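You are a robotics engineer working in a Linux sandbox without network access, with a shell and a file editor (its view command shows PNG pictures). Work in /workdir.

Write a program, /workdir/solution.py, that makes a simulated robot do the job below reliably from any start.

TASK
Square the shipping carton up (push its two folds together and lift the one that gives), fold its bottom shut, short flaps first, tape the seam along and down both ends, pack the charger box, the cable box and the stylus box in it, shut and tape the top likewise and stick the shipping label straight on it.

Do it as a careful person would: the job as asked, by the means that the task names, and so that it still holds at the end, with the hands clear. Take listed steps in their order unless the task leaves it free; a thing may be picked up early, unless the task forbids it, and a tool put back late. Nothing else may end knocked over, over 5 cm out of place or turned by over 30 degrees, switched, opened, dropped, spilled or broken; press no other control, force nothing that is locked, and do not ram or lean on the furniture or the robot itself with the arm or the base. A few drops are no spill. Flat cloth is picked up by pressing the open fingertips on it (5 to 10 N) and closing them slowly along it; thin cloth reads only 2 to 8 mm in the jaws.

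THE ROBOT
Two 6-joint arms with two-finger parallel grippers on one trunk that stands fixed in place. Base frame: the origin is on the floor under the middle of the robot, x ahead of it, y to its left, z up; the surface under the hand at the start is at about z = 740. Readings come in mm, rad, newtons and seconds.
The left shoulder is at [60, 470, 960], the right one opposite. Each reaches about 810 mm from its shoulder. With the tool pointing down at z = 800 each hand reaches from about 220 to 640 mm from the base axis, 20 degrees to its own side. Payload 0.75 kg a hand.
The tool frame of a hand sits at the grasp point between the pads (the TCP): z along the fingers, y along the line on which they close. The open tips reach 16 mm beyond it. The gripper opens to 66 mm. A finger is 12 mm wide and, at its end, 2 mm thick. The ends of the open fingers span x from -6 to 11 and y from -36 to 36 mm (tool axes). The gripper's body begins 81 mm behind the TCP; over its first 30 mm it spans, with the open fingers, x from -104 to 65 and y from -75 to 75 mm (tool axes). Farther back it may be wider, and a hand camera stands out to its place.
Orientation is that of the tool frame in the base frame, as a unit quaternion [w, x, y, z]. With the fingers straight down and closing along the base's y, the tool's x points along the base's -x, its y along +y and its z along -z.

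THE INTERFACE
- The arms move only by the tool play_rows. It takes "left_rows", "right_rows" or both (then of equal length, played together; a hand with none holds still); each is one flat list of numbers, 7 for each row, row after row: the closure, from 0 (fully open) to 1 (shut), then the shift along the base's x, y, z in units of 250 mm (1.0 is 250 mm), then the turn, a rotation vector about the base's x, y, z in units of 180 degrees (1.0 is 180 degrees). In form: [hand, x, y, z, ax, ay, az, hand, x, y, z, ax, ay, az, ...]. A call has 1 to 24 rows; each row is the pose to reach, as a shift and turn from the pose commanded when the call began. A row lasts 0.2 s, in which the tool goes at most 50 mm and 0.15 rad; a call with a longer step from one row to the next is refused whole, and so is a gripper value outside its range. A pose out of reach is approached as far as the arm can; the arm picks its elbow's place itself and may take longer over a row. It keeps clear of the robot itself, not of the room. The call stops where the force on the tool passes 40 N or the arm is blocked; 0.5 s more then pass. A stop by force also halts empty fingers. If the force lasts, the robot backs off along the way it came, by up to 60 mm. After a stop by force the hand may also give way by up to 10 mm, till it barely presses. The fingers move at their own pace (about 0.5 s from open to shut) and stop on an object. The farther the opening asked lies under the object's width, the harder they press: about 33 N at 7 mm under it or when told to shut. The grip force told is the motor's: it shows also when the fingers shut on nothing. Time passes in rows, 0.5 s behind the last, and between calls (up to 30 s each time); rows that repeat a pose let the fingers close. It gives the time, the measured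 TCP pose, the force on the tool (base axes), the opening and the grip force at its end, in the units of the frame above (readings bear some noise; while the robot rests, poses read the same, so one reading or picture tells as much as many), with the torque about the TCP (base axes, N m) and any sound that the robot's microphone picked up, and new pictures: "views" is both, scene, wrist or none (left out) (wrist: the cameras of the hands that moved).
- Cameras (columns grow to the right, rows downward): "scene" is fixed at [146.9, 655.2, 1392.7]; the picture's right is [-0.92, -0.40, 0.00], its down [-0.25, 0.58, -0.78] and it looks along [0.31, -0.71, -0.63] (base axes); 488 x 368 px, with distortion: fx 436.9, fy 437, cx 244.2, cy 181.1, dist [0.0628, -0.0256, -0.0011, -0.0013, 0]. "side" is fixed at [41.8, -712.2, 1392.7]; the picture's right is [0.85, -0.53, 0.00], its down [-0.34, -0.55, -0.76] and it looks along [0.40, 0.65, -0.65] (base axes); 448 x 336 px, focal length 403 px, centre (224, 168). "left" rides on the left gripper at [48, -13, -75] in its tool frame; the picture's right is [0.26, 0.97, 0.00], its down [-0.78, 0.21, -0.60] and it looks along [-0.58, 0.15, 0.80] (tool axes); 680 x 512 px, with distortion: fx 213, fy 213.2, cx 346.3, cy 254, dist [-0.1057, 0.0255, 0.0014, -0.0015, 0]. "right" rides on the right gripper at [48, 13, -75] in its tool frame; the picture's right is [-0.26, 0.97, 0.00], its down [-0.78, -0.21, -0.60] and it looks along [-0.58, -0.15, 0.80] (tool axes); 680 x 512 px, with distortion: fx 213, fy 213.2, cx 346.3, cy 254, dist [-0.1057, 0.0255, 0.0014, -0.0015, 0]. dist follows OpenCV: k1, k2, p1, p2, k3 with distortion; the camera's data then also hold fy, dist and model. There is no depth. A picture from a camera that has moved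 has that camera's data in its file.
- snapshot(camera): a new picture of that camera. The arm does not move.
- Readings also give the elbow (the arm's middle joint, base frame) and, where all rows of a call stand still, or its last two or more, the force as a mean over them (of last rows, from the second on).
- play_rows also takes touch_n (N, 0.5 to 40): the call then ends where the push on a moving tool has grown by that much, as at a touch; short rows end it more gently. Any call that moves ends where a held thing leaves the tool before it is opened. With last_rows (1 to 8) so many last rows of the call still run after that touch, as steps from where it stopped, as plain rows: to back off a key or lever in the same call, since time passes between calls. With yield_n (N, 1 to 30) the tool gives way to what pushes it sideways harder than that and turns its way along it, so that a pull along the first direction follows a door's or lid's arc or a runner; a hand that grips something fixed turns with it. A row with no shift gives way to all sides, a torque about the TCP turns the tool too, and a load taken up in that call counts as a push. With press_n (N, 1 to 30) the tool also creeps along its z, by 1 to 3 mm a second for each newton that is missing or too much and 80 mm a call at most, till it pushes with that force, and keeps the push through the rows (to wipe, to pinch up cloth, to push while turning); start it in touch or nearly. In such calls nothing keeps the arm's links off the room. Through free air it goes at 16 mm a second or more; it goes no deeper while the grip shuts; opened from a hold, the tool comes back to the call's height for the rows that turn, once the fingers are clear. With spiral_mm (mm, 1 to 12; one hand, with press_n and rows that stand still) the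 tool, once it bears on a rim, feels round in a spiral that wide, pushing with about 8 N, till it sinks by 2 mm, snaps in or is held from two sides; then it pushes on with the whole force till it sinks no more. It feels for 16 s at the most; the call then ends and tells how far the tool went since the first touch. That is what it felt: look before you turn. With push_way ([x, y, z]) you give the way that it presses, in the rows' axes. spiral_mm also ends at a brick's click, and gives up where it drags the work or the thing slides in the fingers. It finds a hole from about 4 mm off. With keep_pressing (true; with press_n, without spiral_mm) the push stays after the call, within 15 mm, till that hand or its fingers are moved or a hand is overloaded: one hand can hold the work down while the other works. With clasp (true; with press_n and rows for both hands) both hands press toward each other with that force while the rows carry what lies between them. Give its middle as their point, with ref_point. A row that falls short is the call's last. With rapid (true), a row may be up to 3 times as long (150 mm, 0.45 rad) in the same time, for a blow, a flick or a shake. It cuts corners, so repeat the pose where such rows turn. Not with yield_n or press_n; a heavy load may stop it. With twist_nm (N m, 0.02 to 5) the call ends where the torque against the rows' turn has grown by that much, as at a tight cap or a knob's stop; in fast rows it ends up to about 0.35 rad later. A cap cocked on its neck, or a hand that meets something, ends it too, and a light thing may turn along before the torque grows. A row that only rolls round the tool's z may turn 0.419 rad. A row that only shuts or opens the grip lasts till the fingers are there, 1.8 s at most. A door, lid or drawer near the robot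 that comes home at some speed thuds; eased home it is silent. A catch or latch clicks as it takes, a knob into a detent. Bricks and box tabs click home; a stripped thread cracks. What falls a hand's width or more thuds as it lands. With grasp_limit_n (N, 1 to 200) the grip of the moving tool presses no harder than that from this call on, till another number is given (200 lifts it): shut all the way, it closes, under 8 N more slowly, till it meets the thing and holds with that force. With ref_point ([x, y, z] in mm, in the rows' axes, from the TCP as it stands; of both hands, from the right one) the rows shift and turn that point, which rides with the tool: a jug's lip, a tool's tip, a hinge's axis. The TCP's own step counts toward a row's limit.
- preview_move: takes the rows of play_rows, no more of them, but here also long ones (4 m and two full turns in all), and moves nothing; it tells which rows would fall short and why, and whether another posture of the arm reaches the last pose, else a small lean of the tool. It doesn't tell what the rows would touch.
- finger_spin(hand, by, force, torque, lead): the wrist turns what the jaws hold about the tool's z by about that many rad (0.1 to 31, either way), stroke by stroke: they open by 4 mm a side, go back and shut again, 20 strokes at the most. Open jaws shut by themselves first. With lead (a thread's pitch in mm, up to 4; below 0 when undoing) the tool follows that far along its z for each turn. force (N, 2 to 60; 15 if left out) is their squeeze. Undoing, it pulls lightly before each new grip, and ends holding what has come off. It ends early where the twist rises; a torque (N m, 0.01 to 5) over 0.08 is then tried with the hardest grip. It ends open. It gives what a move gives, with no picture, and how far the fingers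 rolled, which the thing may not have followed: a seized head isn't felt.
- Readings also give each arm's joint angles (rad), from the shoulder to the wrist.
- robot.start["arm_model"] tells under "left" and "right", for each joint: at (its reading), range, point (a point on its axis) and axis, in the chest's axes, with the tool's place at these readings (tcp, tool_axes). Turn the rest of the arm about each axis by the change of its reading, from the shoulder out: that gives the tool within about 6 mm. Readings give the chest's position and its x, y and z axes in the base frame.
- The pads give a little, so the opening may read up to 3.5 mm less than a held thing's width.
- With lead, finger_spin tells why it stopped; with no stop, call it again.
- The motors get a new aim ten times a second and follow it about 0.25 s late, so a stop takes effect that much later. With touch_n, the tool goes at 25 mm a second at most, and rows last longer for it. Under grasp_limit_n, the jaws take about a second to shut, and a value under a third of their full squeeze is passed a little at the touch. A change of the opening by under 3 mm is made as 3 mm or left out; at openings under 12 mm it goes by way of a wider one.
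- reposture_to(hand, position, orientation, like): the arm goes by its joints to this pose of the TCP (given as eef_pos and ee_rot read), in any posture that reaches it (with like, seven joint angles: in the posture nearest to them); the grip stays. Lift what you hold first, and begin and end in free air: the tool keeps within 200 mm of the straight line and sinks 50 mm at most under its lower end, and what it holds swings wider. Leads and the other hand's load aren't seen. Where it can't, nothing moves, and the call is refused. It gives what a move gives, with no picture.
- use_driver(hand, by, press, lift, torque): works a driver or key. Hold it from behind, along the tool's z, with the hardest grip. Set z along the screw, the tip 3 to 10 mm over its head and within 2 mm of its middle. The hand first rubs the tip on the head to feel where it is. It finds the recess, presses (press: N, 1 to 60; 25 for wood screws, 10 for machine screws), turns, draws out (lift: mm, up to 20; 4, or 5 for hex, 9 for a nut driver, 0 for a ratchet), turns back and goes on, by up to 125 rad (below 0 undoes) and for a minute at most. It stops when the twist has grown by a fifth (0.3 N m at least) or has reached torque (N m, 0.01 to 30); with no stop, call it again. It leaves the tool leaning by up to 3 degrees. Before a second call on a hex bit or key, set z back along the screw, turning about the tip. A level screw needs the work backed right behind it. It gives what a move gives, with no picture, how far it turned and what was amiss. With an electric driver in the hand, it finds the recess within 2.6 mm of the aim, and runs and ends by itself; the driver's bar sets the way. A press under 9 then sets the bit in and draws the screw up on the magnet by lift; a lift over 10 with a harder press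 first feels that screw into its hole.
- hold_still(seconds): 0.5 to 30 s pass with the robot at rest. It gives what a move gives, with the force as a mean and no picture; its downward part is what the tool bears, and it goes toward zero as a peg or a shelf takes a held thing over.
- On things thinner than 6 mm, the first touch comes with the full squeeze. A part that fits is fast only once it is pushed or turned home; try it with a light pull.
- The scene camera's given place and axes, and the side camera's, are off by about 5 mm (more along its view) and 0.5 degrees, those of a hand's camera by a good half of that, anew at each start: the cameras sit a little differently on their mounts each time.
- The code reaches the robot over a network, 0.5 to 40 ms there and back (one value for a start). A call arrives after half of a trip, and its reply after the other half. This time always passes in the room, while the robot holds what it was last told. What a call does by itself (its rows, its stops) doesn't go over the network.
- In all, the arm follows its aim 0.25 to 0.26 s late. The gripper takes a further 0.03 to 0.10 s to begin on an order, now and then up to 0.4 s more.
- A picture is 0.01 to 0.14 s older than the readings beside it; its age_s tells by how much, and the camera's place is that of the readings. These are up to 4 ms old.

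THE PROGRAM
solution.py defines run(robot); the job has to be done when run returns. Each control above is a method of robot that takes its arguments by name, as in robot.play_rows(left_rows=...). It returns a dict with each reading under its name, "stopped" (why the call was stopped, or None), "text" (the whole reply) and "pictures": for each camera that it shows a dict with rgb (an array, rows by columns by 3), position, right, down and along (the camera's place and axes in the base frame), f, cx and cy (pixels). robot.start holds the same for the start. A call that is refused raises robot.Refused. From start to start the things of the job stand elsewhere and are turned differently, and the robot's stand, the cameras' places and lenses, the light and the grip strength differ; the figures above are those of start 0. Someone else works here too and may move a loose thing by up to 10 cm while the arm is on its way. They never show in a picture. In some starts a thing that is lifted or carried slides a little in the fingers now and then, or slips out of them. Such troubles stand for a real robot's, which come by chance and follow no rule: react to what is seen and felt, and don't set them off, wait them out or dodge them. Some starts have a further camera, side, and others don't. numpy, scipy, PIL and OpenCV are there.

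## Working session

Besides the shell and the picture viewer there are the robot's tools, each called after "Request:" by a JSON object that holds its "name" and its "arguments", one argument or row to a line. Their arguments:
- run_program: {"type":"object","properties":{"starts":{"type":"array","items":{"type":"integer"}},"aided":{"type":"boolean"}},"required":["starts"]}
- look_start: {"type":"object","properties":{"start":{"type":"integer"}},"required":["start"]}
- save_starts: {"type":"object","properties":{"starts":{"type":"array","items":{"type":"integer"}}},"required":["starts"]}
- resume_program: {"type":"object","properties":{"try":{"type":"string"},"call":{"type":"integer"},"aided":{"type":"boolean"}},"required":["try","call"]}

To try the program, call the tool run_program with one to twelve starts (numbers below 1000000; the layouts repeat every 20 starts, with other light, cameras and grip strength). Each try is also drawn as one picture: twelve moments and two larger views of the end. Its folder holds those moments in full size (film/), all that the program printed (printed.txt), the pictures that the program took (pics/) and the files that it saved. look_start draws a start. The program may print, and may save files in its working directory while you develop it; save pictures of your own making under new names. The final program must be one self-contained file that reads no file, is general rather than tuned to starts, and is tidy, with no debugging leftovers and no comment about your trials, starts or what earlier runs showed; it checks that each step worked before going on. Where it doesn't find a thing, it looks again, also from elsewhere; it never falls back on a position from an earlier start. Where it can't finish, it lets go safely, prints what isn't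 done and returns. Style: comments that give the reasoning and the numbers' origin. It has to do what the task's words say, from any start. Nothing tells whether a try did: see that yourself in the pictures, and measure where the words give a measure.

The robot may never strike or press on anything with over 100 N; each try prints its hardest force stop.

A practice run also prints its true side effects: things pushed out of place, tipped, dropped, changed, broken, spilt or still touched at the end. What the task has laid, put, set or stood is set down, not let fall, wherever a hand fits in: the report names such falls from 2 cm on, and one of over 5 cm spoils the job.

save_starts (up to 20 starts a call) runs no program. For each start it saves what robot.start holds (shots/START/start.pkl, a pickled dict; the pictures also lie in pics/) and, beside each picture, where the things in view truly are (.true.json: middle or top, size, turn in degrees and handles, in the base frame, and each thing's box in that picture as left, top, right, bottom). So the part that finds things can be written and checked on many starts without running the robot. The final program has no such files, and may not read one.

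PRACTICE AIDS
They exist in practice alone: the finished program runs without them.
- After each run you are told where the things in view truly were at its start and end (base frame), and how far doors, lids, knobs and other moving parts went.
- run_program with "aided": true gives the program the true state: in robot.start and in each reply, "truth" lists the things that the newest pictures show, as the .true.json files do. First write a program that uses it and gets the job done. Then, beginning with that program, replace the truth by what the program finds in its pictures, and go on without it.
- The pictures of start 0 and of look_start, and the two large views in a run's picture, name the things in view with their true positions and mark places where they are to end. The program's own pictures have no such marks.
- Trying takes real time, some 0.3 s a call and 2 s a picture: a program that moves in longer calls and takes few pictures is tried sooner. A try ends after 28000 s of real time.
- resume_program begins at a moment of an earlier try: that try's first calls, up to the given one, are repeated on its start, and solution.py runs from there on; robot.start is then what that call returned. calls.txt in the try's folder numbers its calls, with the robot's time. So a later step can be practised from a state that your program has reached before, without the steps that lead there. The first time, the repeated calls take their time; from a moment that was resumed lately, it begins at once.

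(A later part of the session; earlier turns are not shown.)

```bash
cd /workdir && cat src/30_view.py src/40_calibrate.py src/45_carton.py
```

```text
# ------------------------------------------------------------------- pictures

# Lightness, blueness and greenness, measured in the cameras' pictures: of the wood, and counted from that
# the middle and the spread of the other colours.
WOOD = vec(4.55, -0.53, 0)
COLOURS = {name: np.float32(numbers) for name, numbers in {
    "brown": ((0.05, 0, 0.02), (0.3, 0.13, 0.06)), "white": ((0.8, 0.48, 0), (0.22, 0.16, 0.07)),
    "black": ((-0.4, 0.52, 0), (0.35, 0.17, 0.07)), "blue": ((0.1, 1.3, 0), (0.4, 0.28, 0.12)),
    "red": ((-0.1, -0.45, -0.36), (0.35, 0.22, 0.12)), "orange": ((0, -0.5, 0.1), (0.35, 0.17, 0.09))}.items()}


class View:
    """A picture with its camera's lens and pose (x right, y down, z along)."""

    def __init__(self, picture):
        self.rgb = np.asarray(picture["rgb"], np.float32)
        self.prepare()
        self.focal = vec(picture["f"], picture.get("fy", picture["f"]))
        self.centre = vec(picture["cx"], picture["cy"])
        self.dist = np.asarray(picture.get("dist", np.zeros(5)), float)
        u, _, v = np.linalg.svd(np.column_stack([picture["right"], picture["down"], picture["along"]]))
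        self.camera = pose(picture["position"], u @ v)
        self.free = np.ones(self.rgb.shape[:2], np.uint8)

    def prepare(self):
        # Differences of logarithms depend neither on the brightness nor on the colour cast.
        self.log = np.log(cv2.GaussianBlur(self.rgb, (0, 0), 0.8) + 6)
        height, width = self.rgb.shape[:2]
        self.coarse = np.dstack(np.meshgrid(np.arange(1.5, width, 4), np.arange(1.5, height, 4)))
        self.depth = np.full(self.coarse.shape[:2], 1e4, np.float32)

    def tones(self):
        """Lightness, blueness and greenness of each pixel, counted from those of the table's wood."""
        tones = self.log @ np.float32([[1 / 3, -1, -0.5], [1 / 3, 0, 1], [1 / 3, 1, -0.5]])
        x, y, _ = self.on_plane(self.coarse, TABLE).T
        some = self.sample(tones, self.coarse).reshape(-1, 3)
        wood = (np.abs(some[:, 1:] - WOOD[1:]) < (0.22, 0.1)).all(1) & (np.hypot(x - 450, y + 200) < 600)
        return tones - np.float32(np.median(some[wood], 0) if wood.sum() > 200 else WOOD)

    def likeness(self):
        """For each colour how much each pixel looks like it, from 0 to 255."""
        odds = {name: np.exp(-0.5 * (((self.tones - middle) / spread) ** 2 @ np.ones(3, np.float32)).clip(0, 60))
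                for name, (middle, spread) in COLOURS.items()}
        total = sum(odds.values()) + 1e-4
        return {name: np.uint8(255 * odds[name] / total) for name in odds}

    def grain(self):
        """How clearly an edge runs through each pixel, and which way: cosine and sine of twice its normal's angle."""
        gx, gy = (cv2.Sobel(self.tones[..., :2], cv2.CV_32F, *d) / 8 for d in ((1, 0), (0, 1)))
        strength = (gx * gx + gy * gy).sum(2) + 0.025 ** 2
        return cv2.GaussianBlur(np.dstack([(gx * gx - gy * gy).sum(2) / strength, 2 * (gx * gy).sum(2) / strength]), (0, 0), 1.5)

    def support(self, points, tangents):
        """How much the picture speaks for an edge at each point, or against it; 0 where it is not seen."""
        pixels, normals = self.across(points, tangents)
        (c, s), (x, y) = np.moveaxis(self.sample(self.grain, pixels), -1, 0), np.moveaxis(normals, -1, 0)
        return (c * (x * x - y * y) + s * 2 * x * y - 0.25) * self.sees(pixels, points)

    def like(self, colour, pixels):
        return self.sample(self.likeness[colour], pixels) / 255

    def project(self, points, camera=None):
        """Pixels of points; far off the picture for those behind the lens or outside its field."""
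        camera = self.camera if camera is None else camera
        c = (points - camera[:3, 3]) @ camera[:3, :3]
        depth = np.maximum(c[..., 2], 1.0)
        x, y = c[..., 0] / depth, c[..., 1] / depth
        r2 = x * x + y * y
        k1, k2, p1, p2 = self.dist[:4]
        scale = 1 + k1 * r2 + k2 * r2 * r2
        pixels = np.stack([x * scale + 2 * p1 * x * y + p2 * (r2 + 2 * x * x),
                           y * scale + p1 * (r2 + 2 * y * y) + 2 * p2 * x * y], -1) * self.focal + self.centre
        pixels[(c[..., 2] <= 1) | (r2 > (6 if k2 > 0 else 1))] = -1000
        return pixels

    def rays(self, pixels):
        """Directions in the base frame that the pixels look along."""
        lens = np.array([[self.focal[0], 0, self.centre[0]], [0, self.focal[1], self.centre[1]], [0, 0, 1]])
        plain = cv2.undistortPointsIter(np.asarray(pixels, float).reshape(-1, 1, 2), lens, self.dist, None, None,
                                        (cv2.TERM_CRITERIA_COUNT, 30, 0))[:, 0]
        return np.c_[plain, np.ones(len(plain))] @ self.camera[:3, :3].T

    def on_plane(self, pixels, height):
        rays = self.rays(pixels)
        eye = self.camera[:3, 3]
        return eye + rays * ((height - eye[2]) / np.minimum(rays[:, 2], -1e-3))[:, None]

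    def sample(self, image, pixels, border=0):
        flat = np.asarray(pixels, np.float32).reshape(-1, 2)
        padded = np.r_[flat, np.zeros((-len(flat) % 1024, 2), np.float32)].reshape(-1, 1024, 2)
        out = cv2.remap(image, padded, None, cv2.INTER_LINEAR, borderValue=border)
        return out.reshape((-1,) + image.shape[2:])[:len(flat)].reshape(pixels.shape[:-1] + image.shape[2:])

    def sees(self, pixels, points=None):
        """Which pixels show neither arm; and, given their points, nothing else in front of these."""
        free = self.sample(self.free * 255, pixels) == 255
        if points is None:
            return free
        return free & (self.sample(self.depth, (pixels - 1.5) / 4, 1e4) > np.linalg.norm(points - self.camera[:3, 3], axis=-1))

    def hide(self, balls):
        """Mark what lies behind these balls as not seen."""
        height, width = self.free.shape
        hidden = behind(self.camera[:3, 3], self.rays(self.coarse), balls).reshape(self.depth.shape)
        self.free[np.kron(hidden, np.ones((4, 4)))[:height, :width] > 0] = 0

    def shade(self, blocks):
        """Note how far the sight goes before it meets one of these blocks."""
        depth = first_hit(self.camera[:3, 3], self.rays(self.coarse), blocks)
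        self.depth = cv2.erode(depth.reshape(self.depth.shape).astype(np.float32), np.ones((3, 3)))

    def across(self, points, tangents, camera=None):
        """Pixels of points on edges, and the edges' normals there: outward where a face lies to the left."""
        pixels = self.project(points, camera)
        along = self.project(points + tangents, camera) - pixels
        along /= np.linalg.norm(along, axis=-1, keepdims=True) + 1e-9
        return pixels, np.stack([-along[..., 1], along[..., 0]], -1)

    def edges(self, image, points, tangents, reach, camera=None, signed=True, least=0.05):
        """The strongest step of the image within reach (pixels) across each edge point."""
        pixels, normals = self.across(points, tangents, camera)
        s = np.arange(-reach - 1.5, reach + 1.6, 0.5)
        grid = pixels[:, None] + normals[:, None] * s[:, None]
        sideways = normals[:, None, ::-1] * (1.5, -1.5)
        profile = sum(self.sample(image, grid + k * sideways) for k in (-1, 0, 1)) / 3
        step, s = profile[:, :-4] - profile[:, 4:], s[2:-2]
        step = step if signed else np.linalg.norm(step.reshape(step.shape[:2] + (-1,)), axis=2)
        peaks = (step[:, 1:-1] >= step[:, :-2]) & (step[:, 1:-1] > step[:, 2:])
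        # Very strong steps count little more than clear ones, so that the nearer of two wins.
        k = 1 + np.argmax((np.minimum(step, 0.3 + 0.2 * step) * np.exp(-0.5 * (s / reach) ** 2))[:, 1:-1] * peaks, 1)
        a, b, c = (step[np.arange(len(k)), k + d] for d in (-1, 0, 1))
        found = s[k] + 0.5 * np.clip((a - c) / (2 * (a - 2 * b + c) - 1e-9), -0.5, 0.5)
        seen = self.sees(grid, points[:, None]).all(1)
        return pixels + normals * found[:, None], normals, seen & (b > least) & (b >= np.maximum(a, c)), seen


def behind(eye, rays, balls):
    """Which rays from the eye meet one of the balls (those round the eye itself apart)."""
    centres = balls[:, :3] - eye
    distance = np.linalg.norm(centres, axis=1)
    cos = np.sqrt(1 - np.minimum(balls[:, 3] / distance, 1) ** 2)
    outside = distance > balls[:, 3] + 5
    rays = rays / np.linalg.norm(rays, axis=1, keepdims=True)
    return (rays @ (centres / distance[:, None]).T > cos)[:, outside].any(1)


def first_hit(eye, rays, blocks):
    """How far each ray goes from the eye till it meets a block."""
    rays, depth = rays / np.linalg.norm(rays, axis=1, keepdims=True), np.full(len(rays), 1e4)
    for frame, half in blocks:
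        faces = (np.array([-half, half]) - at(frame, eye))[:, None] / (rays @ frame[:3, :3].T + 1e-12)
        enter, leave = faces.min(0).max(1), faces.max(0).min(1)
        depth = np.where((0 < enter) & (enter < leave), np.minimum(depth, enter), depth)
    return depth


def edge_points(segments, count):
    """Points spread over the segments, and the segments' directions at them."""
    segments = np.asarray(segments, float)
    s = np.linspace(0.07, 0.93, count)[:, None]
    points = segments[:, None, 0] * (1 - s) + segments[:, None, 1] * s
    along = segments[:, 1] - segments[:, 0]
    return points.reshape(-1, 3), np.repeat(along / np.linalg.norm(along, axis=1, keepdims=True), count, 0)


def placed_camera(view, arm, error=None):
    """The true pose of a hand's camera when it took the view."""
    error = arm.error if error is None else error
    told = inv(forward(arm.hand, view.joints)) @ view.told
    return arm.true(view.joints, error) @ nudged(told, error[9:])


def look(rig, name):
    view = View(rig.robot.snapshot(camera=name)["pictures"][name])
    view.name, view.told = name, view.camera
    if name in HANDS:
        view.joints = rig.arms[name].joints
        view.camera = placed_camera(view, rig.arms[name])
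    else:
        view.camera = rig.fixed[name]
    view.hide(np.vstack([a.balls(a.joints, a.width) for a in rig.arms.values()]))
    return view


def look_round(rig):
    return [look(rig, name) for name in (*HANDS, *rig.fixed)]


def gaze(rig, hand, target, headings, dips, distance, rolls=(90, -90)):
    """Point the hand so that the target shows between its camera's edge and its fingers."""
    runs = [[tipped(target, *way, (40, 0, distance))] for way in itertools.product(headings, dips, rolls)]
    _, q, room = rig.best(hand, runs, enough=40)
    if room > 15:
        rig.travel(hand, q)


def viewpoints(rig, hand, target, distances, tilts, count=400):
    """Joint angles, found by chance, at which the hand points at the target from free air."""
    arm, random, found = rig.arms[hand], np.random.default_rng(1), []
    for _ in range(count):
        z = (turn(EZ, random.uniform(0, 360)) @ turn(EX, random.uniform(*tilts)))[:3, :3] @ -EZ
        tool = aim(target - z * random.uniform(*distances), z, random.normal(size=3))
        for flip in (False, True):
            q = arm.solve(tool, flip)
            if slack(q) > 0.2 and abs(q[3]) < 1.5 and abs(q[5]) < 2.2 and abs(q[4]) > 0.25 and rig.room(hand, q) > 30:
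                found.append(q)
    return found


# ---------------------------------------------------------------- calibration
# The flat carton is the pattern. Its frame: origin on the table under its middle, x toward the top
# flaps, y toward the left fold. It is 370 x 254 mm; the long flaps reach to 127, the short to 123.

def flat_outline():
    """The flat carton's upper edges, the card to their left; the first ten make the outline."""
    def top(x, y):
        return x, y, 12.5 if y < 35 else 11.5 - 0.03 * (y - 38)
    outline = [(127, -182, 127, 32), (123, 38, 123, 182), (53, -182, 127, -182), (123, 182, 53, 182)]
    slots = [(127, 32, 53, 32), (53, 38, 123, 38)]
    folds = [(-48, -185, 48, -185), (48, 185, -48, 185)]

    def mirrored(lines):
        return lines + [(-c, d, -a, b) for a, b, c, d in lines]
    return [(top(a, b), top(c, d)) for a, b, c, d in mirrored(outline) + folds + mirrored(slots)]


def card_image(view):
    """Card is brighter than the wood, and yellower."""
    return 2 * view.log[..., 1] - view.log[..., 0]


def slopes(view, image, blur):
    smooth = cv2.GaussianBlur(image, (0, 0), blur)
    return np.dstack([cv2.Sobel(smooth, cv2.CV_32F, *d) / 8 * view.free for d in ((1, 0), (0, 1))])


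def find_flat(view, x=(230, 600), y=(-480, -60), yaw=(-40, 50)):
    """The flat carton's pose that fits the view best, roughly."""
    slope = slopes(view, card_image(view), 3.5)
    points, tangents = edge_points(flat_outline()[:10], 5)
    spots = np.dstack(np.meshgrid(np.arange(*x, 8), np.arange(*y, 8), TABLE)[:3]).reshape(-1, 1, 3)
    best = (-np.inf, None)
    for angle in np.arange(*yaw, 3):
        turned = turn(EZ, angle)
        pixels, normals = view.across(spots + at(turned, points), at(turned, tangents))
        score = np.clip(-(view.sample(slope, pixels) * normals).sum(2), -0.01, 0.025).sum(1)
        best = max(best, (score.max(), pose(spots[score.argmax(), 0]) @ turned), key=lambda b: b[0])
    return best[1]


def locate_camera(view, flat, degrees, mm=30):
    """The camera's pose over the flat carton and its covariance; None if the edges do not fit."""
    points, tangents = edge_points(flat_outline(), 14)
    points, tangents = at(flat, points), tangents @ flat[:3, :3].T
    image = card_image(view)
    slope = slopes(view, image, 2.5)

    def score(d):
        pixels, normals = view.across(points[:140:2], tangents[:140:2], nudged(view.camera, d))
        return np.clip(-(view.sample(slope, pixels) * normals).sum(1), 0, 0.03).sum()

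    steps = np.radians(np.arange(-degrees, degrees + 0.1, 1.5))
    d = max((vec(0, 0, 0, *w) for w in itertools.product(steps, repeat=3)), key=score)
    for reach in (12, 10, 7, 5, 3, 2.5):
        pixels, normals, good, seen = view.edges(image, points, tangents, reach, nudged(view.camera, d))
        good[140:] &= reach <= 5
        if good.sum() < 40:
            return None

        def misfit(d):
            return np.r_[((view.project(points, nudged(view.camera, d)) - pixels) * normals).sum(1)[good], d[:3] / mm]

        fit = optimize.least_squares(misfit, d, loss="soft_l1", f_scale=reach / 6, x_scale=[1] * 3 + [0.005] * 3)
        d = fit.x
    if (np.abs(fit.fun) < 0.7).sum() < 0.65 * seen.sum():
        return None
    return inv(flat) @ nudged(view.camera, d), np.linalg.inv(fit.jac.T @ fit.jac)


# How large each error may be, from the task sheet: joints (rad), foot, camera place (mm) and axes.
ERROR_SIZE = np.r_[np.radians([0.5, 0.5, 0.5, 3, 3, 3]), 4, 4, 4, 2.5, 2.5, 2.5, np.radians([0.3] * 3)]


def adjust(rig, sightings, flat):
    """Fit the arms' errors and the carton's pose to the sightings; gives that pose and their misfits."""
    noise = np.diag(np.r_[[0.7] * 3, [0.002] * 3] ** 2)
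    weights = [np.linalg.inv(np.linalg.cholesky(spread + noise)) for _, _, spread in sightings]

    def misfit(x):
        errors = dict(zip(HANDS, x[3:].reshape(2, -1) * ERROR_SIZE))
        return np.concatenate([weight @ offset(placed_camera(view, rig.arms[view.name], errors[view.name]),
                                               flat_pose(*x[:3]) @ seen)
                               for (view, seen, _), weight in zip(sightings, weights)] + [x[3:]])

    start = np.concatenate([flat[:2, 3], [yaw_of(flat)]] + [rig.arms[hand].error / ERROR_SIZE for hand in HANDS])
    fit = optimize.least_squares(misfit, start, loss="soft_l1", f_scale=2.5)
    for hand, error in zip(HANDS, fit.x[3:].reshape(2, -1) * ERROR_SIZE):
        rig.arms[hand].error = error
    return flat_pose(*fit.x[:3]), np.linalg.norm(fit.fun[:6 * len(sightings)].reshape(-1, 6), axis=1)


def park(rig, hand):
    """High up on the hand's own side, out of the other's way."""
    rig.travel(hand, vec(0.35, -0.35, 1.75, 0, 1.65, 0.35))


def calibrate(rig):
    """Look at the flat carton from many postures. Gives its pose and the views."""
    views, sightings, flat = [], [], None
    rig.travel("right", aim((330, -270, 1090), (0.1, 0, -1), EY))
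    park(rig, "left")
    for hand in ("right", "left"):
        arm = rig.arms[hand]
        if flat is None:
            flat = find_flat(look(rig, hand))
        choice = viewpoints(rig, hand, flat[:3, 3], (220, 420), (0, 60), 1500)
        visited, count = [], 0
        while count < 7 and len(visited) < 14 and choice:
            # Postures that differ most tell the joints' errors apart best.
            q = max(choice, key=lambda q: min((np.linalg.norm((q - v) * (2, 2, 2, 1, 1, 0.5)) for v in visited),
                                              default=-np.abs(q - arm.q).sum()))
            visited.append(q)
            rig.travel(hand, q)
            views.append(look(rig, hand))
            sighting = locate_camera(views[-1], flat, 3 if count >= 2 else 9)
            if sighting is not None:
                count += 1
                sightings.append((views[-1],) + sighting)
                flat, misfits = adjust(rig, sightings, flat)
        park(rig, hand)
    print(len(views), np.round(misfits, 1))
    for name in rig.fixed:
        views.append(look(rig, name))
        sighting = locate_camera(views[-1], flat, 1.5, 1.5)
        print('   fixed',name,None if sighting is None else offset(rig.fixed[name],flat @ sighting[0])*(1,1,1,57,57,57))
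        if sighting is not None:
            views[-1].camera = rig.fixed[name] = flat @ sighting[0]
    for view in views[:-len(rig.fixed)]:
        view.camera = placed_camera(view, rig.arms[view.name])
    return flat, views


# ----------------------------------------------------------------- the carton
# Its frame: origin in its middle, y along the seams toward its left end, z toward the flaps that
# are worked on. The sizes are measured on the flat carton; the walls are hinged at their inner faces.

LONG, WIDE, BOARD, FLAP = 220.0, 150.0, 3.5, 76.0
FAR, LEFT, NEAR, RIGHT = range(4)
RIM = (50.5, 47.0, 50.5, 47.0)          # the flaps' creases, from the middle
STANDING = RIM[FAR] + FLAP               # the middle's height while it stands on its open flaps
SPAN = (LONG, WIDE, LONG, WIDE)
UPPER_FLAPS, LOWER_FLAPS = 0, 1


class Carton:
    def __init__(self, frame, skew=0.0):
        self.frame = frame
        self.skew = skew                 # degrees by which the end walls stand off square
        self.flaps = np.zeros((2, 4))    # degrees by which each flap is folded in

    def wall(self, side):
        """A wall's frame: origin in the middle of the board, x outward, z as the carton's."""
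        s = np.radians(self.skew)
        place = (shift(0, LONG / 2, 0) @ turn(EZ, 90 + self.skew) if side % 2
                 else shift(WIDE / 2 * np.cos(s), WIDE / 2 * np.sin(s), 0))
        return self.frame @ turn(EZ, 180 * (side // 2)) @ place @ shift(BOARD / 2, 0, 0)

    def flap(self, side, end=UPPER_FLAPS, angle=None):
        """A flap's frame: origin in the middle of its crease, x out of its outer face, z toward its edge."""
        angle = self.flaps[end, side] if angle is None else angle
        return self.wall(side) @ turn(EX, 180 * end) @ shift(0, 0, RIM[side]) @ turn(EY, -angle)

    def panels(self):
        """Middle and size of each wall and flap."""
        return [(self.wall(k), (BOARD, SPAN[k], 2 * RIM[k])) for k in range(4)] + [
            (self.flap(k, end) @ shift(0, 0, FLAP / 2), (BOARD, SPAN[k] - 6, FLAP)) for end in (0, 1) for k in range(4)]

    def blocks(self):
        return [block(*panel) for panel in self.panels()]

    def changed(self, x=0, y=0, yaw=0, skew=0, *flaps):
        """A copy that is shifted on the table, turned about its middle, sheared, and has its upper flaps folded on."""
        other = Carton(nudged(self.frame, vec(x, y, 0, 0, 0, np.radians(yaw))), self.skew + skew)
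        if abs(self.frame[2, 0]) > 0.7:
            other.frame[2, 3] = TABLE + BOARD + WIDE / 2 * np.cos(np.radians(other.skew))
        other.flaps = self.flaps.copy()
        other.flaps[UPPER_FLAPS, :len(flaps)] += flaps
        return other

    def flap_edges(self, side, end=UPPER_FLAPS, angle=None):
        """A flap's three free edges; the long one in two halves."""
        half = SPAN[side] / 2 - 3
        corners = at(self.flap(side, end, angle), [(1, -half, 0), (1, -half, FLAP), (1, 0, FLAP), (1, half, FLAP), (1, half, 0)])
        return list(zip(corners, corners[1:]))

    def edges(self):
        """The walls' corners and creases, and the flaps' edges."""
        edges = []
        for side in range(4):
            half, rim = SPAN[side] / 2 + BOARD / 2, RIM[side]
            corners = at(self.wall(side), [(0, -half, rim), (0, half, rim), (0, half, -rim), (0, -half, -rim)])
            edges += list(zip(corners, corners[1:])) + self.flap_edges(side) + self.flap_edges(side, LOWER_FLAPS)
        return edges
```

```bash
cd /workdir && cat src/50_see.py src/55_see_carton.py exp/aid.py
```

```text
# ---------------------------------------------------------- finding the things

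CELL = 3.0                                  # mm to a pixel of the plan views
WHITER, BLUER, REDDER = (0.7, 0.5, 0), (0, 1, 0), (0, 0, -1.5)       # mixtures of the tones that show edges
WHOLE_TABLE = (100, 960, -900, 620)


def plan_view(views, colour, height, region):
    """How much each place at this height has the colour, from -1 to 1, by all views; 0 where none sees it."""
    x, y = np.meshgrid(np.arange(*region[:2], CELL), np.arange(*region[2:], CELL))
    points = np.dstack([x, y, np.full(x.shape, TABLE + height)])
    total, weights = 0, 1e-5
    for view in views:
        pixels, sight = view.project(points), view.camera[:3, 3] - points
        # Near and steep views count most.
        weight = view.sees(pixels, points) * np.maximum(sight[..., 2], 0) / (sight ** 2).sum(2)
        total, weights = total + weight * (2 * view.like(colour, pixels) - 1), weights + weight
    return np.float32(total / weights)


def oblong(length, width, x0=0, y0=0):
    """A shape tells how far each point lies outside it."""
    return lambda x, y: np.maximum(np.abs(x - x0) - length / 2, np.abs(y - y0) - width / 2)


def match(views, colour, height, region, shape, size, yaws, ground=None):
    """Where a shape of this colour, with a rim of another colour or of the ground's, fits best: (score up to 1, pose)."""
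    plan = plan_view(views, colour, height, region)
    rest = plan_view(views, ground, height, region) if ground else -plan
    x, y = np.meshgrid(*[CELL * np.arange(-(size // CELL), size // CELL + 1)] * 2)
    best = (-np.inf, None)
    for yaw in yaws:
        c, s = np.cos(np.radians(yaw)), np.sin(np.radians(yaw))
        out = shape(c * x + s * y, c * y - s * x)
        scores = sum(cv2.filter2D(image, -1, np.float32(part / part.sum() / 2), borderType=cv2.BORDER_CONSTANT)
                     for image, part in ((plan, out < 0), (rest, (out > 0) & (out < 15))))
        _, score, _, (i, j) = cv2.minMaxLoc(scores)
        best = max(best, (score, flat_pose(region[0] + CELL * i, region[2] + CELL * j, yaw, TABLE + height)), key=lambda b: b[0])
    return best


def fit_edges(views, images, outline, start, spread, reaches, signed=True):
    """Fit a model's numbers to the edges in the views. outline(numbers, view) gives points and tangents, and spread
    how far off each number may be. Gives the numbers, and the share of the visible edges that they explain."""
    numbers = start = np.asarray(start, float)
    steps = np.diag(np.asarray(spread, float))
    for reach in reaches:
        slopes_, misfits, count = [np.zeros((0, len(start)))], [np.zeros(0)], 0
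        for view, image in zip(views, images):
            points, tangents, shown = outline(numbers, view)
            if not shown.any():
                continue
            points, tangents = points[shown], tangents[shown]
            # Reach and misfit are in mm at the thing, since the cameras' own errors are.
            size = np.median(np.linalg.norm(points - view.camera[:3, 3], axis=1)) / view.focal[0]
            pixels, normals, good, seen = view.edges(image, points, tangents, max(reach / size, 2), signed=signed)
            here, weight = view.project(points), size / (0.7 + 0.5 * size)
            there = np.array([view.project(outline(numbers + 0.01 * step, view)[0][shown]) for step in steps])
            slopes_.append(weight * ((there - here) * normals).sum(2).T[good] / 0.01)
            misfits.append(weight * ((pixels - here) * normals).sum(1)[good])
            count += seen.sum()
        slope, misfit, prior = np.vstack(slopes_), np.concatenate(misfits), (start - numbers) / spread
        d = np.zeros(len(start))
        for _ in range(8):
            weighted = slope.T / (1 + ((misfit - slope @ d) / max(reach / 3, 1)) ** 2)
            d = np.linalg.solve(weighted @ slope + 4 * np.eye(len(d)), weighted @ misfit + 4 * prior)
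        numbers = numbers + d * spread
    return numbers, (np.abs(misfit - slope @ d) < 1.5).sum() / (count + 5)


def fit_lying(views, tone, frame, edges, reaches=(8, 5, 3)):
    """Fit the place and turn of a thing on the table. edges(eye) gives its outline as seen from there, in its frame."""
    outlines = {view: edge_points(edges(at(inv(frame), view.camera[:3, 3])), 8) for view in views}

    def placed(d):
        return frame @ flat_pose(*d, 0)

    def outline(d, view):
        points, tangents = outlines[view]
        return at(placed(d), points), tangents @ placed(d)[:3, :3].T, np.ones(len(points), bool)

    d, share = fit_edges(views, [view.tones @ np.float32(tone) for view in views], outline, (0, 0, 0), (8, 8, 6), reaches)
    return placed(d), share


def loop(corners):
    return list(zip(corners, np.roll(corners, -1, 0)))


def silhouette(size, eye):
    """The edges round a box at the origin as seen from the eye, the box to their left."""
    edges = set()
    for k, s in itertools.product(range(3), (-1, 1)):
        if s * eye[k] > size[k] / 2:
            face = [tuple(np.roll((s, u, s * v), k)) for u, v in ((1, 1), (-1, 1), (-1, -1), (1, -1))]
            edges |= set(zip(face, face[1:] + face[:1]))
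    return [np.multiply(edge, size) / 2 for edge in sorted(edges) if edge[::-1] not in edges]


def around(frame, reach):
    return frame[0, 3] - reach, frame[0, 3] + reach, frame[1, 3] - reach, frame[1, 3] + reach


def shade(job, views, *ignore):
    for view in views:
        view.shade(job.rig.blocks(("table", "unknown") + ignore))


def find_table(job, views):
    """The table's front and left edges: up to them the wood outweighs all else."""
    x0, _, y0, _ = WHOLE_TABLE
    wood = plan_view(views, "brown", 0, WHOLE_TABLE) - 0.1

    def cells(start, a, b):
        return slice(int((a - start) / CELL), int((b - start) / CELL))

    job.front = 450 - CELL * np.argmax(np.cumsum(wood[cells(y0, -600, 200), cells(x0, x0, 450)].mean(0)[::-1]))
    job.left_edge = CELL * np.argmax(np.cumsum(wood[cells(y0, 0, 620), cells(x0, job.front, job.front + 450)].mean(1)))


def find_leaflet(job, views):
    """Its white face rises from the wood along a 420 mm line, and leans back by 20 degrees."""
    region = (job.front + 250, 960, -700, 300)
    score, foot = match(views, "white", 0, region, lambda x, y: oblong(24, 420, 12)(x, y) + 99 * (x > 24), 240, range(-40, 41, 2))
    face = [(0, -210, 0), (96, -210, 265), (96, 210, 265), (0, 210, 0)]
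    foot, share = fit_lying(views, WHITER, foot, lambda eye: loop(face), (15, 8, 4))
    job.put_leaflet(foot @ shift(96, 0, 0) @ turn(EZ, 90))
    return score


def label_edges(eye):
    return loop([(u * LABEL[0] / 2, v * LABEL[1] / 2, 0) for u, v in ((1, 1), (-1, 1), (-1, -1), (1, -1))])


def find_label(job, views, region):
    """A white oblong on the feeder, which is 75 mm high, dark, and lies under all of it but one end."""
    score, label = match(views, "white", 75, region, oblong(*LABEL), 90, range(-90, 90, 4))
    label, share = fit_lying(views, WHITER, label, label_edges)
    dark = plan_view(views, "black", 75, around(label, 120))
    ends = [at(label, [(s * 70, y, 0) for y in range(-45, 46, 10)])[:, :2] - label[:2, 3] for s in (1, -1)]
    ahead, back = (dark[tuple(((end + 120) / CELL).astype(int).T[::-1])].mean() for end in ends)
    job.put_label(label @ turn(EZ, 180 * (back > ahead)))
    return score, share, ahead, back


def gun_shape(side):
    """The gun's red parts: handle and hub."""
    return lambda x, y: np.minimum(oblong(125, 23, -90.5, -17.5 * side)(x, y), np.hypot(x - 38, y - 10 * side) - 37)


def find_gun(job, views, region):
    score, gun = match(views, "red", 48, region, gun_shape(1), 170, range(0, 360, 4))
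    gun = moved(gun, -19 * EZ)
    hub = [(38 + 37 * np.cos(a), 10 + 37 * np.sin(a), 26) for a in np.radians(range(0, 360, 20))]
    gun, share = fit_lying(views, REDDER, gun, lambda eye: [edge + (-90.5, -17.5, 0) for edge in silhouette((125, 21, 28), eye - (-90.5, -17.5, 0))] + loop(hub))
    job.put_gun(gun)
    return score, share


BOX_COLOURS = {"stylus box": "black", "cable box": "blue", "charger box": "white"}


def spot_box(box, views, region):
    """The box lying on the table in this region: its frame, and how well the views bear that out."""
    colour, (length, width, height) = BOX_COLOURS[box.name], box.size
    score, frame = match(views, colour, height, region, oblong(length, width), length / 2 + 24, range(0, 180, 4), "brown")
    frame, share = fit_lying(views, BLUER, moved(frame, -height / 2 * EZ), lambda eye: silhouette(box.size, eye))
    return frame, score, share


# ------------------------------------------------------ seeing the carton
# Card differs little from the wood, so the carton is found by its edges alone.

def exposed(view, points, blocks):
    """Which points on the carton's edges its own panels do not hide."""
    sight = points - view.camera[:3, 3]
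    return first_hit(view.camera[:3, 3], sight, blocks) > np.linalg.norm(sight, axis=1) - 6


def search_place(views, carton, reach, turns, step):
    """The carton shifted and turned to where its edges find most support: (support, carton)."""
    spots = np.dstack(np.meshgrid(*[np.arange(-reach, reach + 1, step)] * 2, 0)[:3]).reshape(-1, 1, 3)
    best = (-np.inf, None)
    for yaw in turns:
        turned = carton.changed(yaw=yaw)
        points, tangents = edge_points(turned.edges(), 4)
        scores = 0
        for view in views:
            shown = exposed(view, points, turned.blocks())
            scores = scores + view.support(spots + points[shown], tangents[shown]).sum(1)
        best = max(best, (scores.max(), turned.changed(*spots[scores.argmax(), 0, :2])), key=lambda b: b[0])
    return best


def search_flaps(views, carton):
    """Set each upper flap to the angle with most support; one that no camera sees stays as it is thought to be."""
    for side in (FAR, NEAR, LEFT, RIGHT):
        if side % 2 and carton.flaps[UPPER_FLAPS, [FAR, NEAR]].min() > 35:
            break
        angles = np.arange(-80, 111 if side % 2 else 91, 2.5)
        points, tangents = edge_points([edge for a in angles for edge in carton.flap_edges(side, angle=a)], 6)
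        # The other flaps' angles are in doubt too, so only the long ones count as hiding the short ones.
        blocks = carton.blocks()[:4] + (carton.blocks()[4:8:2] if side % 2 else [])
        scores = sum(view.support(points, tangents) * exposed(view, points, blocks) for view in views)
        scores = scores.reshape(len(angles), -1).sum(1) - np.minimum(np.abs(angles - carton.flaps[UPPER_FLAPS, side]) / 10, 3)
        carton.flaps[UPPER_FLAPS, side] = angles[scores.argmax()]


def fit_carton(views, carton, reaches):
    @functools.cache
    def model(d):
        changed = carton.changed(*d)
        return edge_points(changed.edges(), 7), changed.blocks()

    def outline(d, view):
        (points, tangents), blocks = model(tuple(d))
        return points, tangents, exposed(view, points, blocks)

    d, share = fit_edges(views, [view.tones for view in views], outline, np.zeros(8), (8, 8, 5, 6, 8, 8, 8, 8), reaches, False)
    return carton.changed(*d), share


def measure_carton(views, guesses, wide):
    """The carton as the views show it, from one of the guesses at it; and the share of its edges that were found."""
    reach, turns = (120, range(-44, 45, 4)) if wide else (36, range(-12, 13, 3))
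    carton = max((search_place(views, guess, reach, turns, 6) for guess in guesses), key=lambda b: b[0])[1]
    for reaches in ((6, 4), (4, 3)):
        search_flaps(views, carton)
        carton, share = fit_carton(views, carton, reaches)
    return carton, share


def survey_views(rig):
    views = []
    for hand, spots in (("right", ((330, -270, 80), (620, -250, 55), (420, -590, 80))),
                        ("left", ((300, 40, 88), (520, 40, 65), (380, 300, 85)))):
        for x, y, dip in spots:
            gaze(rig, hand, vec(x, y, TABLE), (0, 20 * SIDE[hand]), (dip,), 340 if dip > 60 else 420, (0, 180))
            views.append(look(rig, hand))
        park(rig, hand)
    return views + [look(rig, name) for name in rig.fixed]


def carton_views(job, hands):
    middle = at(job.carton.frame, (0, 0, 25))
    for hand in hands:
        gaze(job.rig, hand, middle, np.array((65, 80)) * SIDE[hand], (45,), 320)
    return look_round(job.rig)


DATA=[]
def record(job,kind,views,**k):
    g=job.rig; V=[]
    for v in views:
        d={a:b for a,b in vars(v).items() if a not in('rgb','log','free','tones','likeness','grain','coarse','depth')}; d['png']=cv2.imencode('.png',v.rgb.astype(np.uint8))[1]; d['fpng']=cv2.imencode('.png',v.free)[1]; V.append(d)
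    J={a:b for a,b in vars(job).items() if a not in('rig','boxes','carton')}
    with open('data.pkl','ab') as f: pickle.dump(dict(k,kind=kind,n=g.robot.n,views=V,job=J,boxes={n:dict(vars(b)) for n,b in job.boxes.items()},carton=dict(vars(job.carton)) if hasattr(job,'carton') else None,
        arms={h:dict(vars(g.arms[h])) for h in HANDS},things=g.things,fixed=g.fixed,truth=g.robot.truth),f)
def truth_of(job,n): return job.rig.robot.truth[n]
def survey(job):
    g=job.rig
    g.things['unknown']=[block(shift(400,0,TABLE),(1000,2000,180)),block(shift(780,-200,TABLE),(500,1200,540))]
    flat,views=calibrate(g); job.lay_flat(flat); record(job,'survey',views+survey_views(g)); del g.things['unknown']
    T=g.robot.truth
    for b in job.boxes.values(): job.put(b,tpose(b.name))
    job.put_gun(tpose('red tape gun')@shift(0,2,0)); job.put_label(tpose('shipping label')@turn(EZ,90))
    F=tpose('leaflet'); F[2,3]=TABLE; job.put_leaflet(F)
    job.front=min(at(F,(0,0,0))[0]-490,min(b.balls()[:,0].min()-15 for b in job.boxes.values())); job.left_edge=300
    print('flat',flat[:2,3],yaw_of(flat),'front',job.front,'gun',job.gun[:2,3],yaw_of(job.gun),'label',job.label[:2,3],yaw_of(job.label),'leaflet',F[:2,3],yaw_of(F))
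def sight_box(job,hand,box):
    record(job,'box',[look(job.rig,hand)],box=box.name); t=truth_of(job,box.name)
    if t['n']!=job.rig.robot.n: print('   box not seen'); return False
    F=tpose(box.name); job.put(box,min((F,F@turn(EZ,180)),key=lambda f:gap(f,box.frame)[1])); return True
def sight_held_box(job,hand,box,grasp):
    record(job,'held box',[look(job.rig,hand)],box=box.name,grasp=grasp); t=truth_of(job,box.name); a=job.rig.arms[hand]
    d=at(inv(a.tool@inv(grasp)),t['centre']); print('   held',box.name,d.round(),'tilt',t['tilt'],'w',a.width)
    return shift(*-d)@grasp if np.abs(d).max()<25 else None
def find_box(job,box):
    for h in HANDS: park(job.rig,h)
    record(job,'find box',look_round(job.rig),box=box.name); print('   find',truth_of(job,box.name)); job.put(box,tpose(box.name))
def sight_flat(job):
    park(job.rig,'left'); gaze(job.rig,'right',job.flat[:3,3],(0,20),(80,),330,(0,180))
    record(job,'flat',look_round(job.rig)); F=flat_now()@shift(0,1,0); print('   flat off',at(inv(job.flat),F[:3,3]).round(),round(yaw_of(F)-yaw_of(job.flat))); job.lay_flat(F)
def sight_carton(job,hands=HANDS):
    V=carton_views(job,hands); c=cs(job.carton,'sight',job.upright,len(V)); record(job,'carton',V,hands=hands,true=dict(vars(c))); job.set_carton(c)
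def sight_gun(job):
    record(job,'gun',[look(job.rig,'right')]); job.put_gun(tpose('red tape gun')@shift(0,2,0))
def sight_hold(job):
    V=look_round(job.rig); record(job,'hold',V,true=true_gun()); set_hold(job,inv(job.rig.arms['right'].tool)@true_gun())
    if job.rig.arms['right'].goal[1,3]<-470 and job.rig.arms['right'].goal[2,3]>1030: print('   lean %.0f'%lean_of(job.hold),at(job.hold,HANDLE).round())
def sight_label(job,move=True):
    if move: gaze(job.rig,'left',job.label[:3,3],(-20,-50),(65,),170,(0,180,90,-90))
    record(job,'label',[look(job.rig,'left')]); job.put_label(tpose('shipping label')@turn(EZ,90))
def sight_held_label(job):
    record(job,'held label',look_round(job.rig))
def watch(job,tag):
    c=job.carton; t=job.rig.robot.truth; st(tag)
def watch_gun(job,tag): ts(job.carton,str(tuple(x if isinstance(x,str) else int(x) for x in tag)),job.upright)
def watch_label(job,tag):
    g=job.rig; t=g.robot.truth['shipping label']; a=g.arms['left']; c=true_carton(job.carton,True)
    print('#%d'%g.robot.n,tag,'e',offset(a.goal,a.tool)[:3].round(),'label',(at(inv(c.frame),t['centre'])-(0,0,TOP)).round(),'yaw',t['yaw']-round(yaw_of(c.frame)),'tilt',t['tilt'],np.array(t['foot_top_z'])-845,c.frame[:2,3].round())
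```

```bash
cd /workdir && cat src/60_boxes.py src/85_label.py src/90_run.py
```

```text
# ------------------------------------------------------------------ the boxes

CONTACT = (2, 0, 12)        # the fingers toe in, so they hold at this point of the tool frame
GENTLE, FIRM = 12, 200      # grip limits in N: for the light boxes, and none


def grasps(box, tilts=(0, 10, -10, 20, -20, 30, -30)):
    """Tool poses in the box's frame: from above across its width, the tips 13 mm down its sides."""
    return [shift(0, 0, box.size[2] / 2 - 9) @ turn(EY, tilt) @ aim((0, 0, 0), -EZ, s * EY) @ pose(-vec(*CONTACT))
            for tilt in tilts for s in (1, -1)]


def can_take(job, hand, box, frame):
    runs = [[moved(frame @ grasp, 90 * EZ), frame @ grasp] for grasp in grasps(box)]
    return job.rig.best(hand, runs, (box.name, "table", "arm"), box.size[1] + 14)[2] > 3


def free_spots(job, box, keep_out, near):
    """Places on the table with room for the box and the fingers, those nearest to a point first."""
    blocks = job.rig.blocks((box.name, "table")) + keep_out
    length, width, height = box.size
    balls = np.array([(x, 0, 0) for x in np.linspace(width - length, length - width, 5) / 2])
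    spots = [flat_pose(x, y, yaw, TABLE + height / 2) for x in range(220, 600, 20) for y in range(-160, 440, 20)
             for yaw in (0, 45, 90, 135)]
    for spot in sorted(spots, key=lambda s: np.linalg.norm(s[:2, 3] - near)):
        centres = at(spot, balls)
        if (min(centres[:, 0].min() - job.front, job.left_edge - centres[:, 1].max()) > width / 2 + 15
                and clearance(np.c_[centres, np.full(5, width / 2 + 25)], blocks) > 0):
            yield spot


def carry_run(box, grasp, end, height):
    start, end = box.frame @ grasp, end @ grasp
    return [moved(start, 70 * EZ), start, moved(start, height * EZ), moved(end, (start[2, 3] + height - end[2, 3]) * EZ), end]


def carry(job, hand, box, ends, height=95):
    """Take the box and set it down at the best of these frames. False if the hand cannot go that way;
    if the box has moved or gets lost, it is looked for anew."""
    rig, arm = job.rig, job.rig.arms[hand]
    ways = [(grasp, end) for grasp in grasps(box) for end in ends]
    k, q, room = rig.best(hand, [carry_run(box, *way, height) for way in ways], (box.name, "table", "arm"), box.size[1] + 8)
    print('   carry',hand,box.name,k,'gap %.0f'%room)
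    if room < -3:
        return False
    (grasp, end), planned = ways[k], box.frame
    park(rig, HANDS[hand == "left"])
    rig.grip({hand: 66}, grasp_limit_n=FIRM)
    rig.travel(hand, q)
    # The second look comes at the last moment, with the fingertips just over the box.
    for above in (27, 0):
        if not sight_box(job, hand, box) or np.any(np.array(gap(planned, box.frame)) > (15, 0.2)):
            return lost(job, hand, box)
        _, start, lifted, over, down = carry_run(box, grasp, end, height)
        arm.opening = min(box.size[1] + 18, 66)
        rig.move({hand: moved(start, above * EZ)}, 60, rest=3)
        if above:
            rig.settle(hand)
    rig.grip({hand: 0}, grasp_limit_n=GENTLE)
    held = (abs(arm.width - box.size[1] + 2) < 5 and rig.line({hand: [lifted, over]}, 150)
            and abs(arm.width - box.size[1] + 2) < 5)
    grasp = sight_held_box(job, hand, box, grasp) if held else None
    if grasp is None:
        return lost(job, hand, box)
    rig.move({hand: [moved(end @ grasp, (over[2, 3] - down[2, 3]) * EZ), moved(end @ grasp, 25 * EZ)]})
    rig.settle(hand)
    rig.line({hand: end @ grasp}, 50)
    rig.grip({hand: box.size[1] + 7}, grasp_limit_n=FIRM)
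    rig.move({hand: over})
    job.put(box, flat_pose(*end[:2, 3], yaw_of(end), end[2, 3]))
    return True


def lost(job, hand, box):
    goal = job.rig.arms[hand].goal
    job.rig.grip({hand: 66}, grasp_limit_n=FIRM)
    job.rig.move({hand: moved(goal, max(TABLE + 100 - goal[2, 3], 0) * EZ)})
    find_box(job, box)
    return True


def put_aside(job, box, keep_out, near, hands):
    """Carry the box to a free spot near a point, at which these hands can take it."""
    for hand in (h for h in HANDS if can_take(job, h, box, box.frame)):
        spots = (spot for spot in itertools.islice(free_spots(job, box, keep_out, near), 150)
                 if all(can_take(job, h, box, spot) for h in {hand, *hands}))
        if any(carry(job, hand, box, [spot, spot @ turn(EZ, 180)]) for spot in itertools.islice(spots, 6)):
            return
    raise Failed("the %s cannot be put aside" % box.name)


def hand_over(job, box):
    put_aside(job, box, [], vec(job.front + 80, 0), HANDS)


def clear_away(job, keep_out):
    """Move the boxes that lie in the zones of the work to the left part of the table."""
    for _ in range(12):
        in_way = [box for box in job.boxes.values() if clearance(box.balls(), keep_out) < 0]
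        if not in_way:
            return
        # The leftmost first, so that the middle is free when one has to be handed over.
        box = max(in_way, key=lambda b: b.frame[1, 3])
        if can_take(job, "left", box, box.frame):
            put_aside(job, box, keep_out, vec(job.front + 120, 260), ["left"])
        else:
            hand_over(job, box)
    raise Failed("the boxes are still in the way")


def packed_frames(job, box):
    """Where a box is let go. The stylus and cable boxes lie side by side and the charger box across both, which
    leaves the short flaps room to swing. Off the middle the hand leans, to keep its body between the flaps."""
    floor = job.carton.frame @ shift(0, 0, -RIM[LEFT] + 4)
    if box.name == "charger box":
        return [floor @ shift(0, 0, BOXES["cable box"][2] + box.size[2] / 2) @ turn(EZ, yaw) for yaw in (0, 180)]
    side = -1 if box.name == "stylus box" else 1
    return [floor @ shift(26 * side, 0, box.size[2] / 2 + box.size[1] / 2 * np.sin(np.radians(lean)))
            @ turn(EY, -side * lean) @ turn(EZ, yaw) for lean in (8, 13) for yaw in (90, -90)]


def pack(job):
    """Only the right hand reaches into the carton; the left one brings it the boxes that lie too far."""
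    for box in job.boxes.values():
        for _ in range(8):
            sight_carton(job, ["right"])
            if not (can_take(job, "right", box, box.frame) and carry(job, "right", box, packed_frames(job, box), 205)):
                hand_over(job, box)
            if job.holds(box):
                del job.rig.things[box.name]
                break
        else:
            raise Failed("the %s is not packed" % box.name)


# ------------------------------------------------------------------ the label
# Its frame: origin in its middle, x along its length from the end that overhangs the feeder.

LABEL = (114.0, 76.0)


def stick_label(job):
    """Pinch the overhanging end, draw the label off, and lay it along the near flap, the drooping end first."""
    rig, arm = job.rig, job.rig.arms["left"]
    park(rig, "right")
    sight_label(job)
    ways = list(itertools.product((20, 10), (90, -90), (0, -20, -40)))
    pinched = -LABEL[0] / 2 + 15

    def at_feeder(x, z, dip, roll_, heading):
        return job.label @ tipped((x, 0, z), heading, dip, roll_, (2, 0, 14))

    rig.grip({"left": 20}, grasp_limit_n=FIRM)
    way = ways[rig.approach("left", [[at_feeder(x, z, *w) for x, z in ((-110, 0), (pinched, 0), (-140, 40))] for w in ways],
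                            ("label",))]
    sight_label(job, False)
    rig.move({"left": at_feeder(pinched, 0, *way)}, 40)
    rig.settle("left")
    rig.grip({"left": 0})
    rig.move({"left": [at_feeder(-142, 30, *way), at_feeder(-142, 130, *way)]}, 60)
    del rig.things["label"]

    def over_top(y, z, steeper):
        return job.carton.frame @ shift(-38, y, TOP + z) @ turn(EZ, -90) @ turn(EY, steeper + 20 - way[0]) \
            @ tipped((0, 0, 0), way[2], way[0], way[1], (2, 0, 14))

    # Hanging, the far end is 75 mm ahead of the fingers and 60 mm below; lying, it is 99 mm ahead.
    rig.move({"left": over_top(20, 100, 0)})
    sight_held_label(job)
    rig.move({"left": over_top(20, 75, 0)}, 40)
    rig.settle("left")
    for step in ((22, 55, 0), (30, 40, 0), (38, 25, 2), (42, 14, 6)):
        rig.move({"left": over_top(*step)}, 40); watch_label(job, step)
    # The glue holds on to the lower finger, so the right hand pins the label while that is drawn out.
    runs = [[job.carton.frame @ tipped((-38, y, TOP + z), 90, dip, roll_) for y in (-35, -45, -15, 15, 45) for z in (30, 0, 30)]
            for dip in (60, 70) for roll_ in (0, 180)]
    rig.grip({"right": 44})
    run = runs[rig.approach("right", [run[:3] for run in runs], ("carton", "flaps"))]
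    run = [moved(tool, -8 * EZ * (k % 3 == 1)) for k, tool in enumerate(run)]
    rig.move({"right": run[1]}, 50); watch_label(job, 'pinned')
    rig.grip({"left": 8})
    rig.move({"left": [over_top(100, 14, 6), over_top(120, 70, 6)]}, 30); watch_label(job, 'off')
    park(rig, "left")
    rig.move({"right": run[2:]}, 60); watch_label(job, 'pressed')
    sight_carton(job)


# -------------------------------------------------------------- the whole job

BOXES = {"stylus box": (160, 32, 22), "cable box": (96, 45, 24), "charger box": (80, 52, 36)}   # in packing order


class Box:
    def __init__(self, name):
        self.name, self.size, self.frame = name, BOXES[name], None

    def balls(self):
        length, width, _ = self.size
        return np.c_[at(self.frame, np.outer(np.linspace(width - length, length - width, 5) / 2, EX)), np.full(5, width / 2)]


class Job:
    """What is known of the things on the table; it keeps the arms' obstacles in step."""

    def __init__(self, rig):
        self.rig = rig
        self.boxes = {name: Box(name) for name in BOXES}
        self.upright = False

    def put(self, box, frame):
        box.frame = frame
        self.rig.things[box.name] = [block(frame, box.size)]

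    def put_gun(self, frame):
        self.gun = frame
        self.rig.things["gun"] = [block(frame, (110, 110, 58), (38, 10, 0)), block(frame, (130, 55, 58), (90, -32, 0)),
                                  block(frame, (200, 24, 34), (-53, -17.5, 0))]

    def put_label(self, frame):
        self.label = frame
        self.rig.things["label"] = [block(frame, LABEL + (2,))]
        self.rig.things["feeder"] = [block(frame, (118, 120, 75), (26, 0, -37.5))]

    def put_leaflet(self, frame):
        self.rig.things["leaflet"] = [block(frame @ shift(0, s * 48, 133) @ turn(EX, s * 20), (420, 4, 282)) for s in (-1, 1)]

    def lay_flat(self, frame):
        self.flat = frame
        self.rig.things["carton"] = [block(frame, (254, 370, 24))]

    def set_carton(self, carton, worked=()):
        self.carton = carton
        blocks = carton.blocks()
        self.rig.things["carton"] = blocks[:4] + blocks[8:]
        self.rig.things["flaps"] = [blocks[4 + k] for k in range(4) if k not in worked]
        self.rig.things["worked flaps"] = [blocks[4 + k] for k in worked]

    def holds(self, box):
        return self.upright and np.all(np.abs(at(inv(self.carton.frame), box.frame[:3, 3])) < (WIDE / 2, LONG / 2, TOP))


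def squaring_room(job, flat):
    """The least gap that the hands and the carton have while it is squared here and stood up at the site."""
    rig, skip = job.rig, ("carton", "table", "arm", *BOXES)
    corners = [(x, y, 10) for x in (-117, 0, 117) for y in (-175, -60, 60, 175)] + [
        (x, y, z) for x in (-117, 117) for y in (-35, 100, 185, 280) for z in (60, 110, 150)]
    room = clearance(np.c_[at(flat, corners), np.full(len(corners), 10)], rig.blocks(skip))
    if min(at(flat, corners[:12])[:, 0]) < job.front - 20:
        return -np.inf
    for hand, runs, opening in (("left", pin_runs, 0), ("right", scoop_runs, 66),
                                ("right", lambda f: lift_runs(lying(f), job.site), 24)):
        room = min(room, rig.best(hand, runs(flat), skip, opening)[2]) if room > 0 else room
    return room


def plan(job):
    """Choose the site, where the carton stands for all later work, and the place where it is squared."""
    job.site = flat_pose(max(385, job.front + 110), -212, 10)
    places = [job.flat] + sorted((flat_pose(x, y, yaw) for x in range(300, 500, 20) for y in range(-350, -150, 20)
                                  for yaw in (-10, 0, 10)), key=lambda f: np.dot(gap(f, job.flat), (1, 150)))
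    best = (-3, None)
    for place in places:
        best = max(best, (squaring_room(job, place), place), key=lambda b: b[0])
        if best[0] > 6:
            break
    if best[1] is None:
        raise Failed("no room to square the carton")
    return best


def make_room(job):
    room, place = plan(job)
    print('site', job.site[:2, 3], 'flat', job.flat[:2, 3], yaw_of(job.flat), 'place', place[:2, 3], yaw_of(place), room)
    clear_away(job, zones(place, job.site) + zones(job.flat, job.site)[:1])
    for _ in range(4):
        sight_flat(job)
        if squaring_room(job, job.flat) > min(room - 4, 2):
            return clear_away(job, zones(job.flat, job.site))
        park(job.rig, "left")
        drag(job, place)
    raise Failed("the flat carton did not come to its place")


def square(job):
    open_up(job, 2)
    sight_carton(job)


def finish(job):
    for hand in HANDS:
        park(job.rig, hand)


STEPS = [("finding the things", survey), ("making room", make_room), ("squaring the carton", square), ("standing it up", stand_up),
         ("folding the bottom shut", fold_shut), ("taping the bottom", tape), ("turning it over", turn_over),
         ("opening the top", splay), ("packing", pack), ("folding the top shut", fold_shut), ("taping the top", tape),
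         ("labelling", stick_label), ("clearing the hands", finish)]
```

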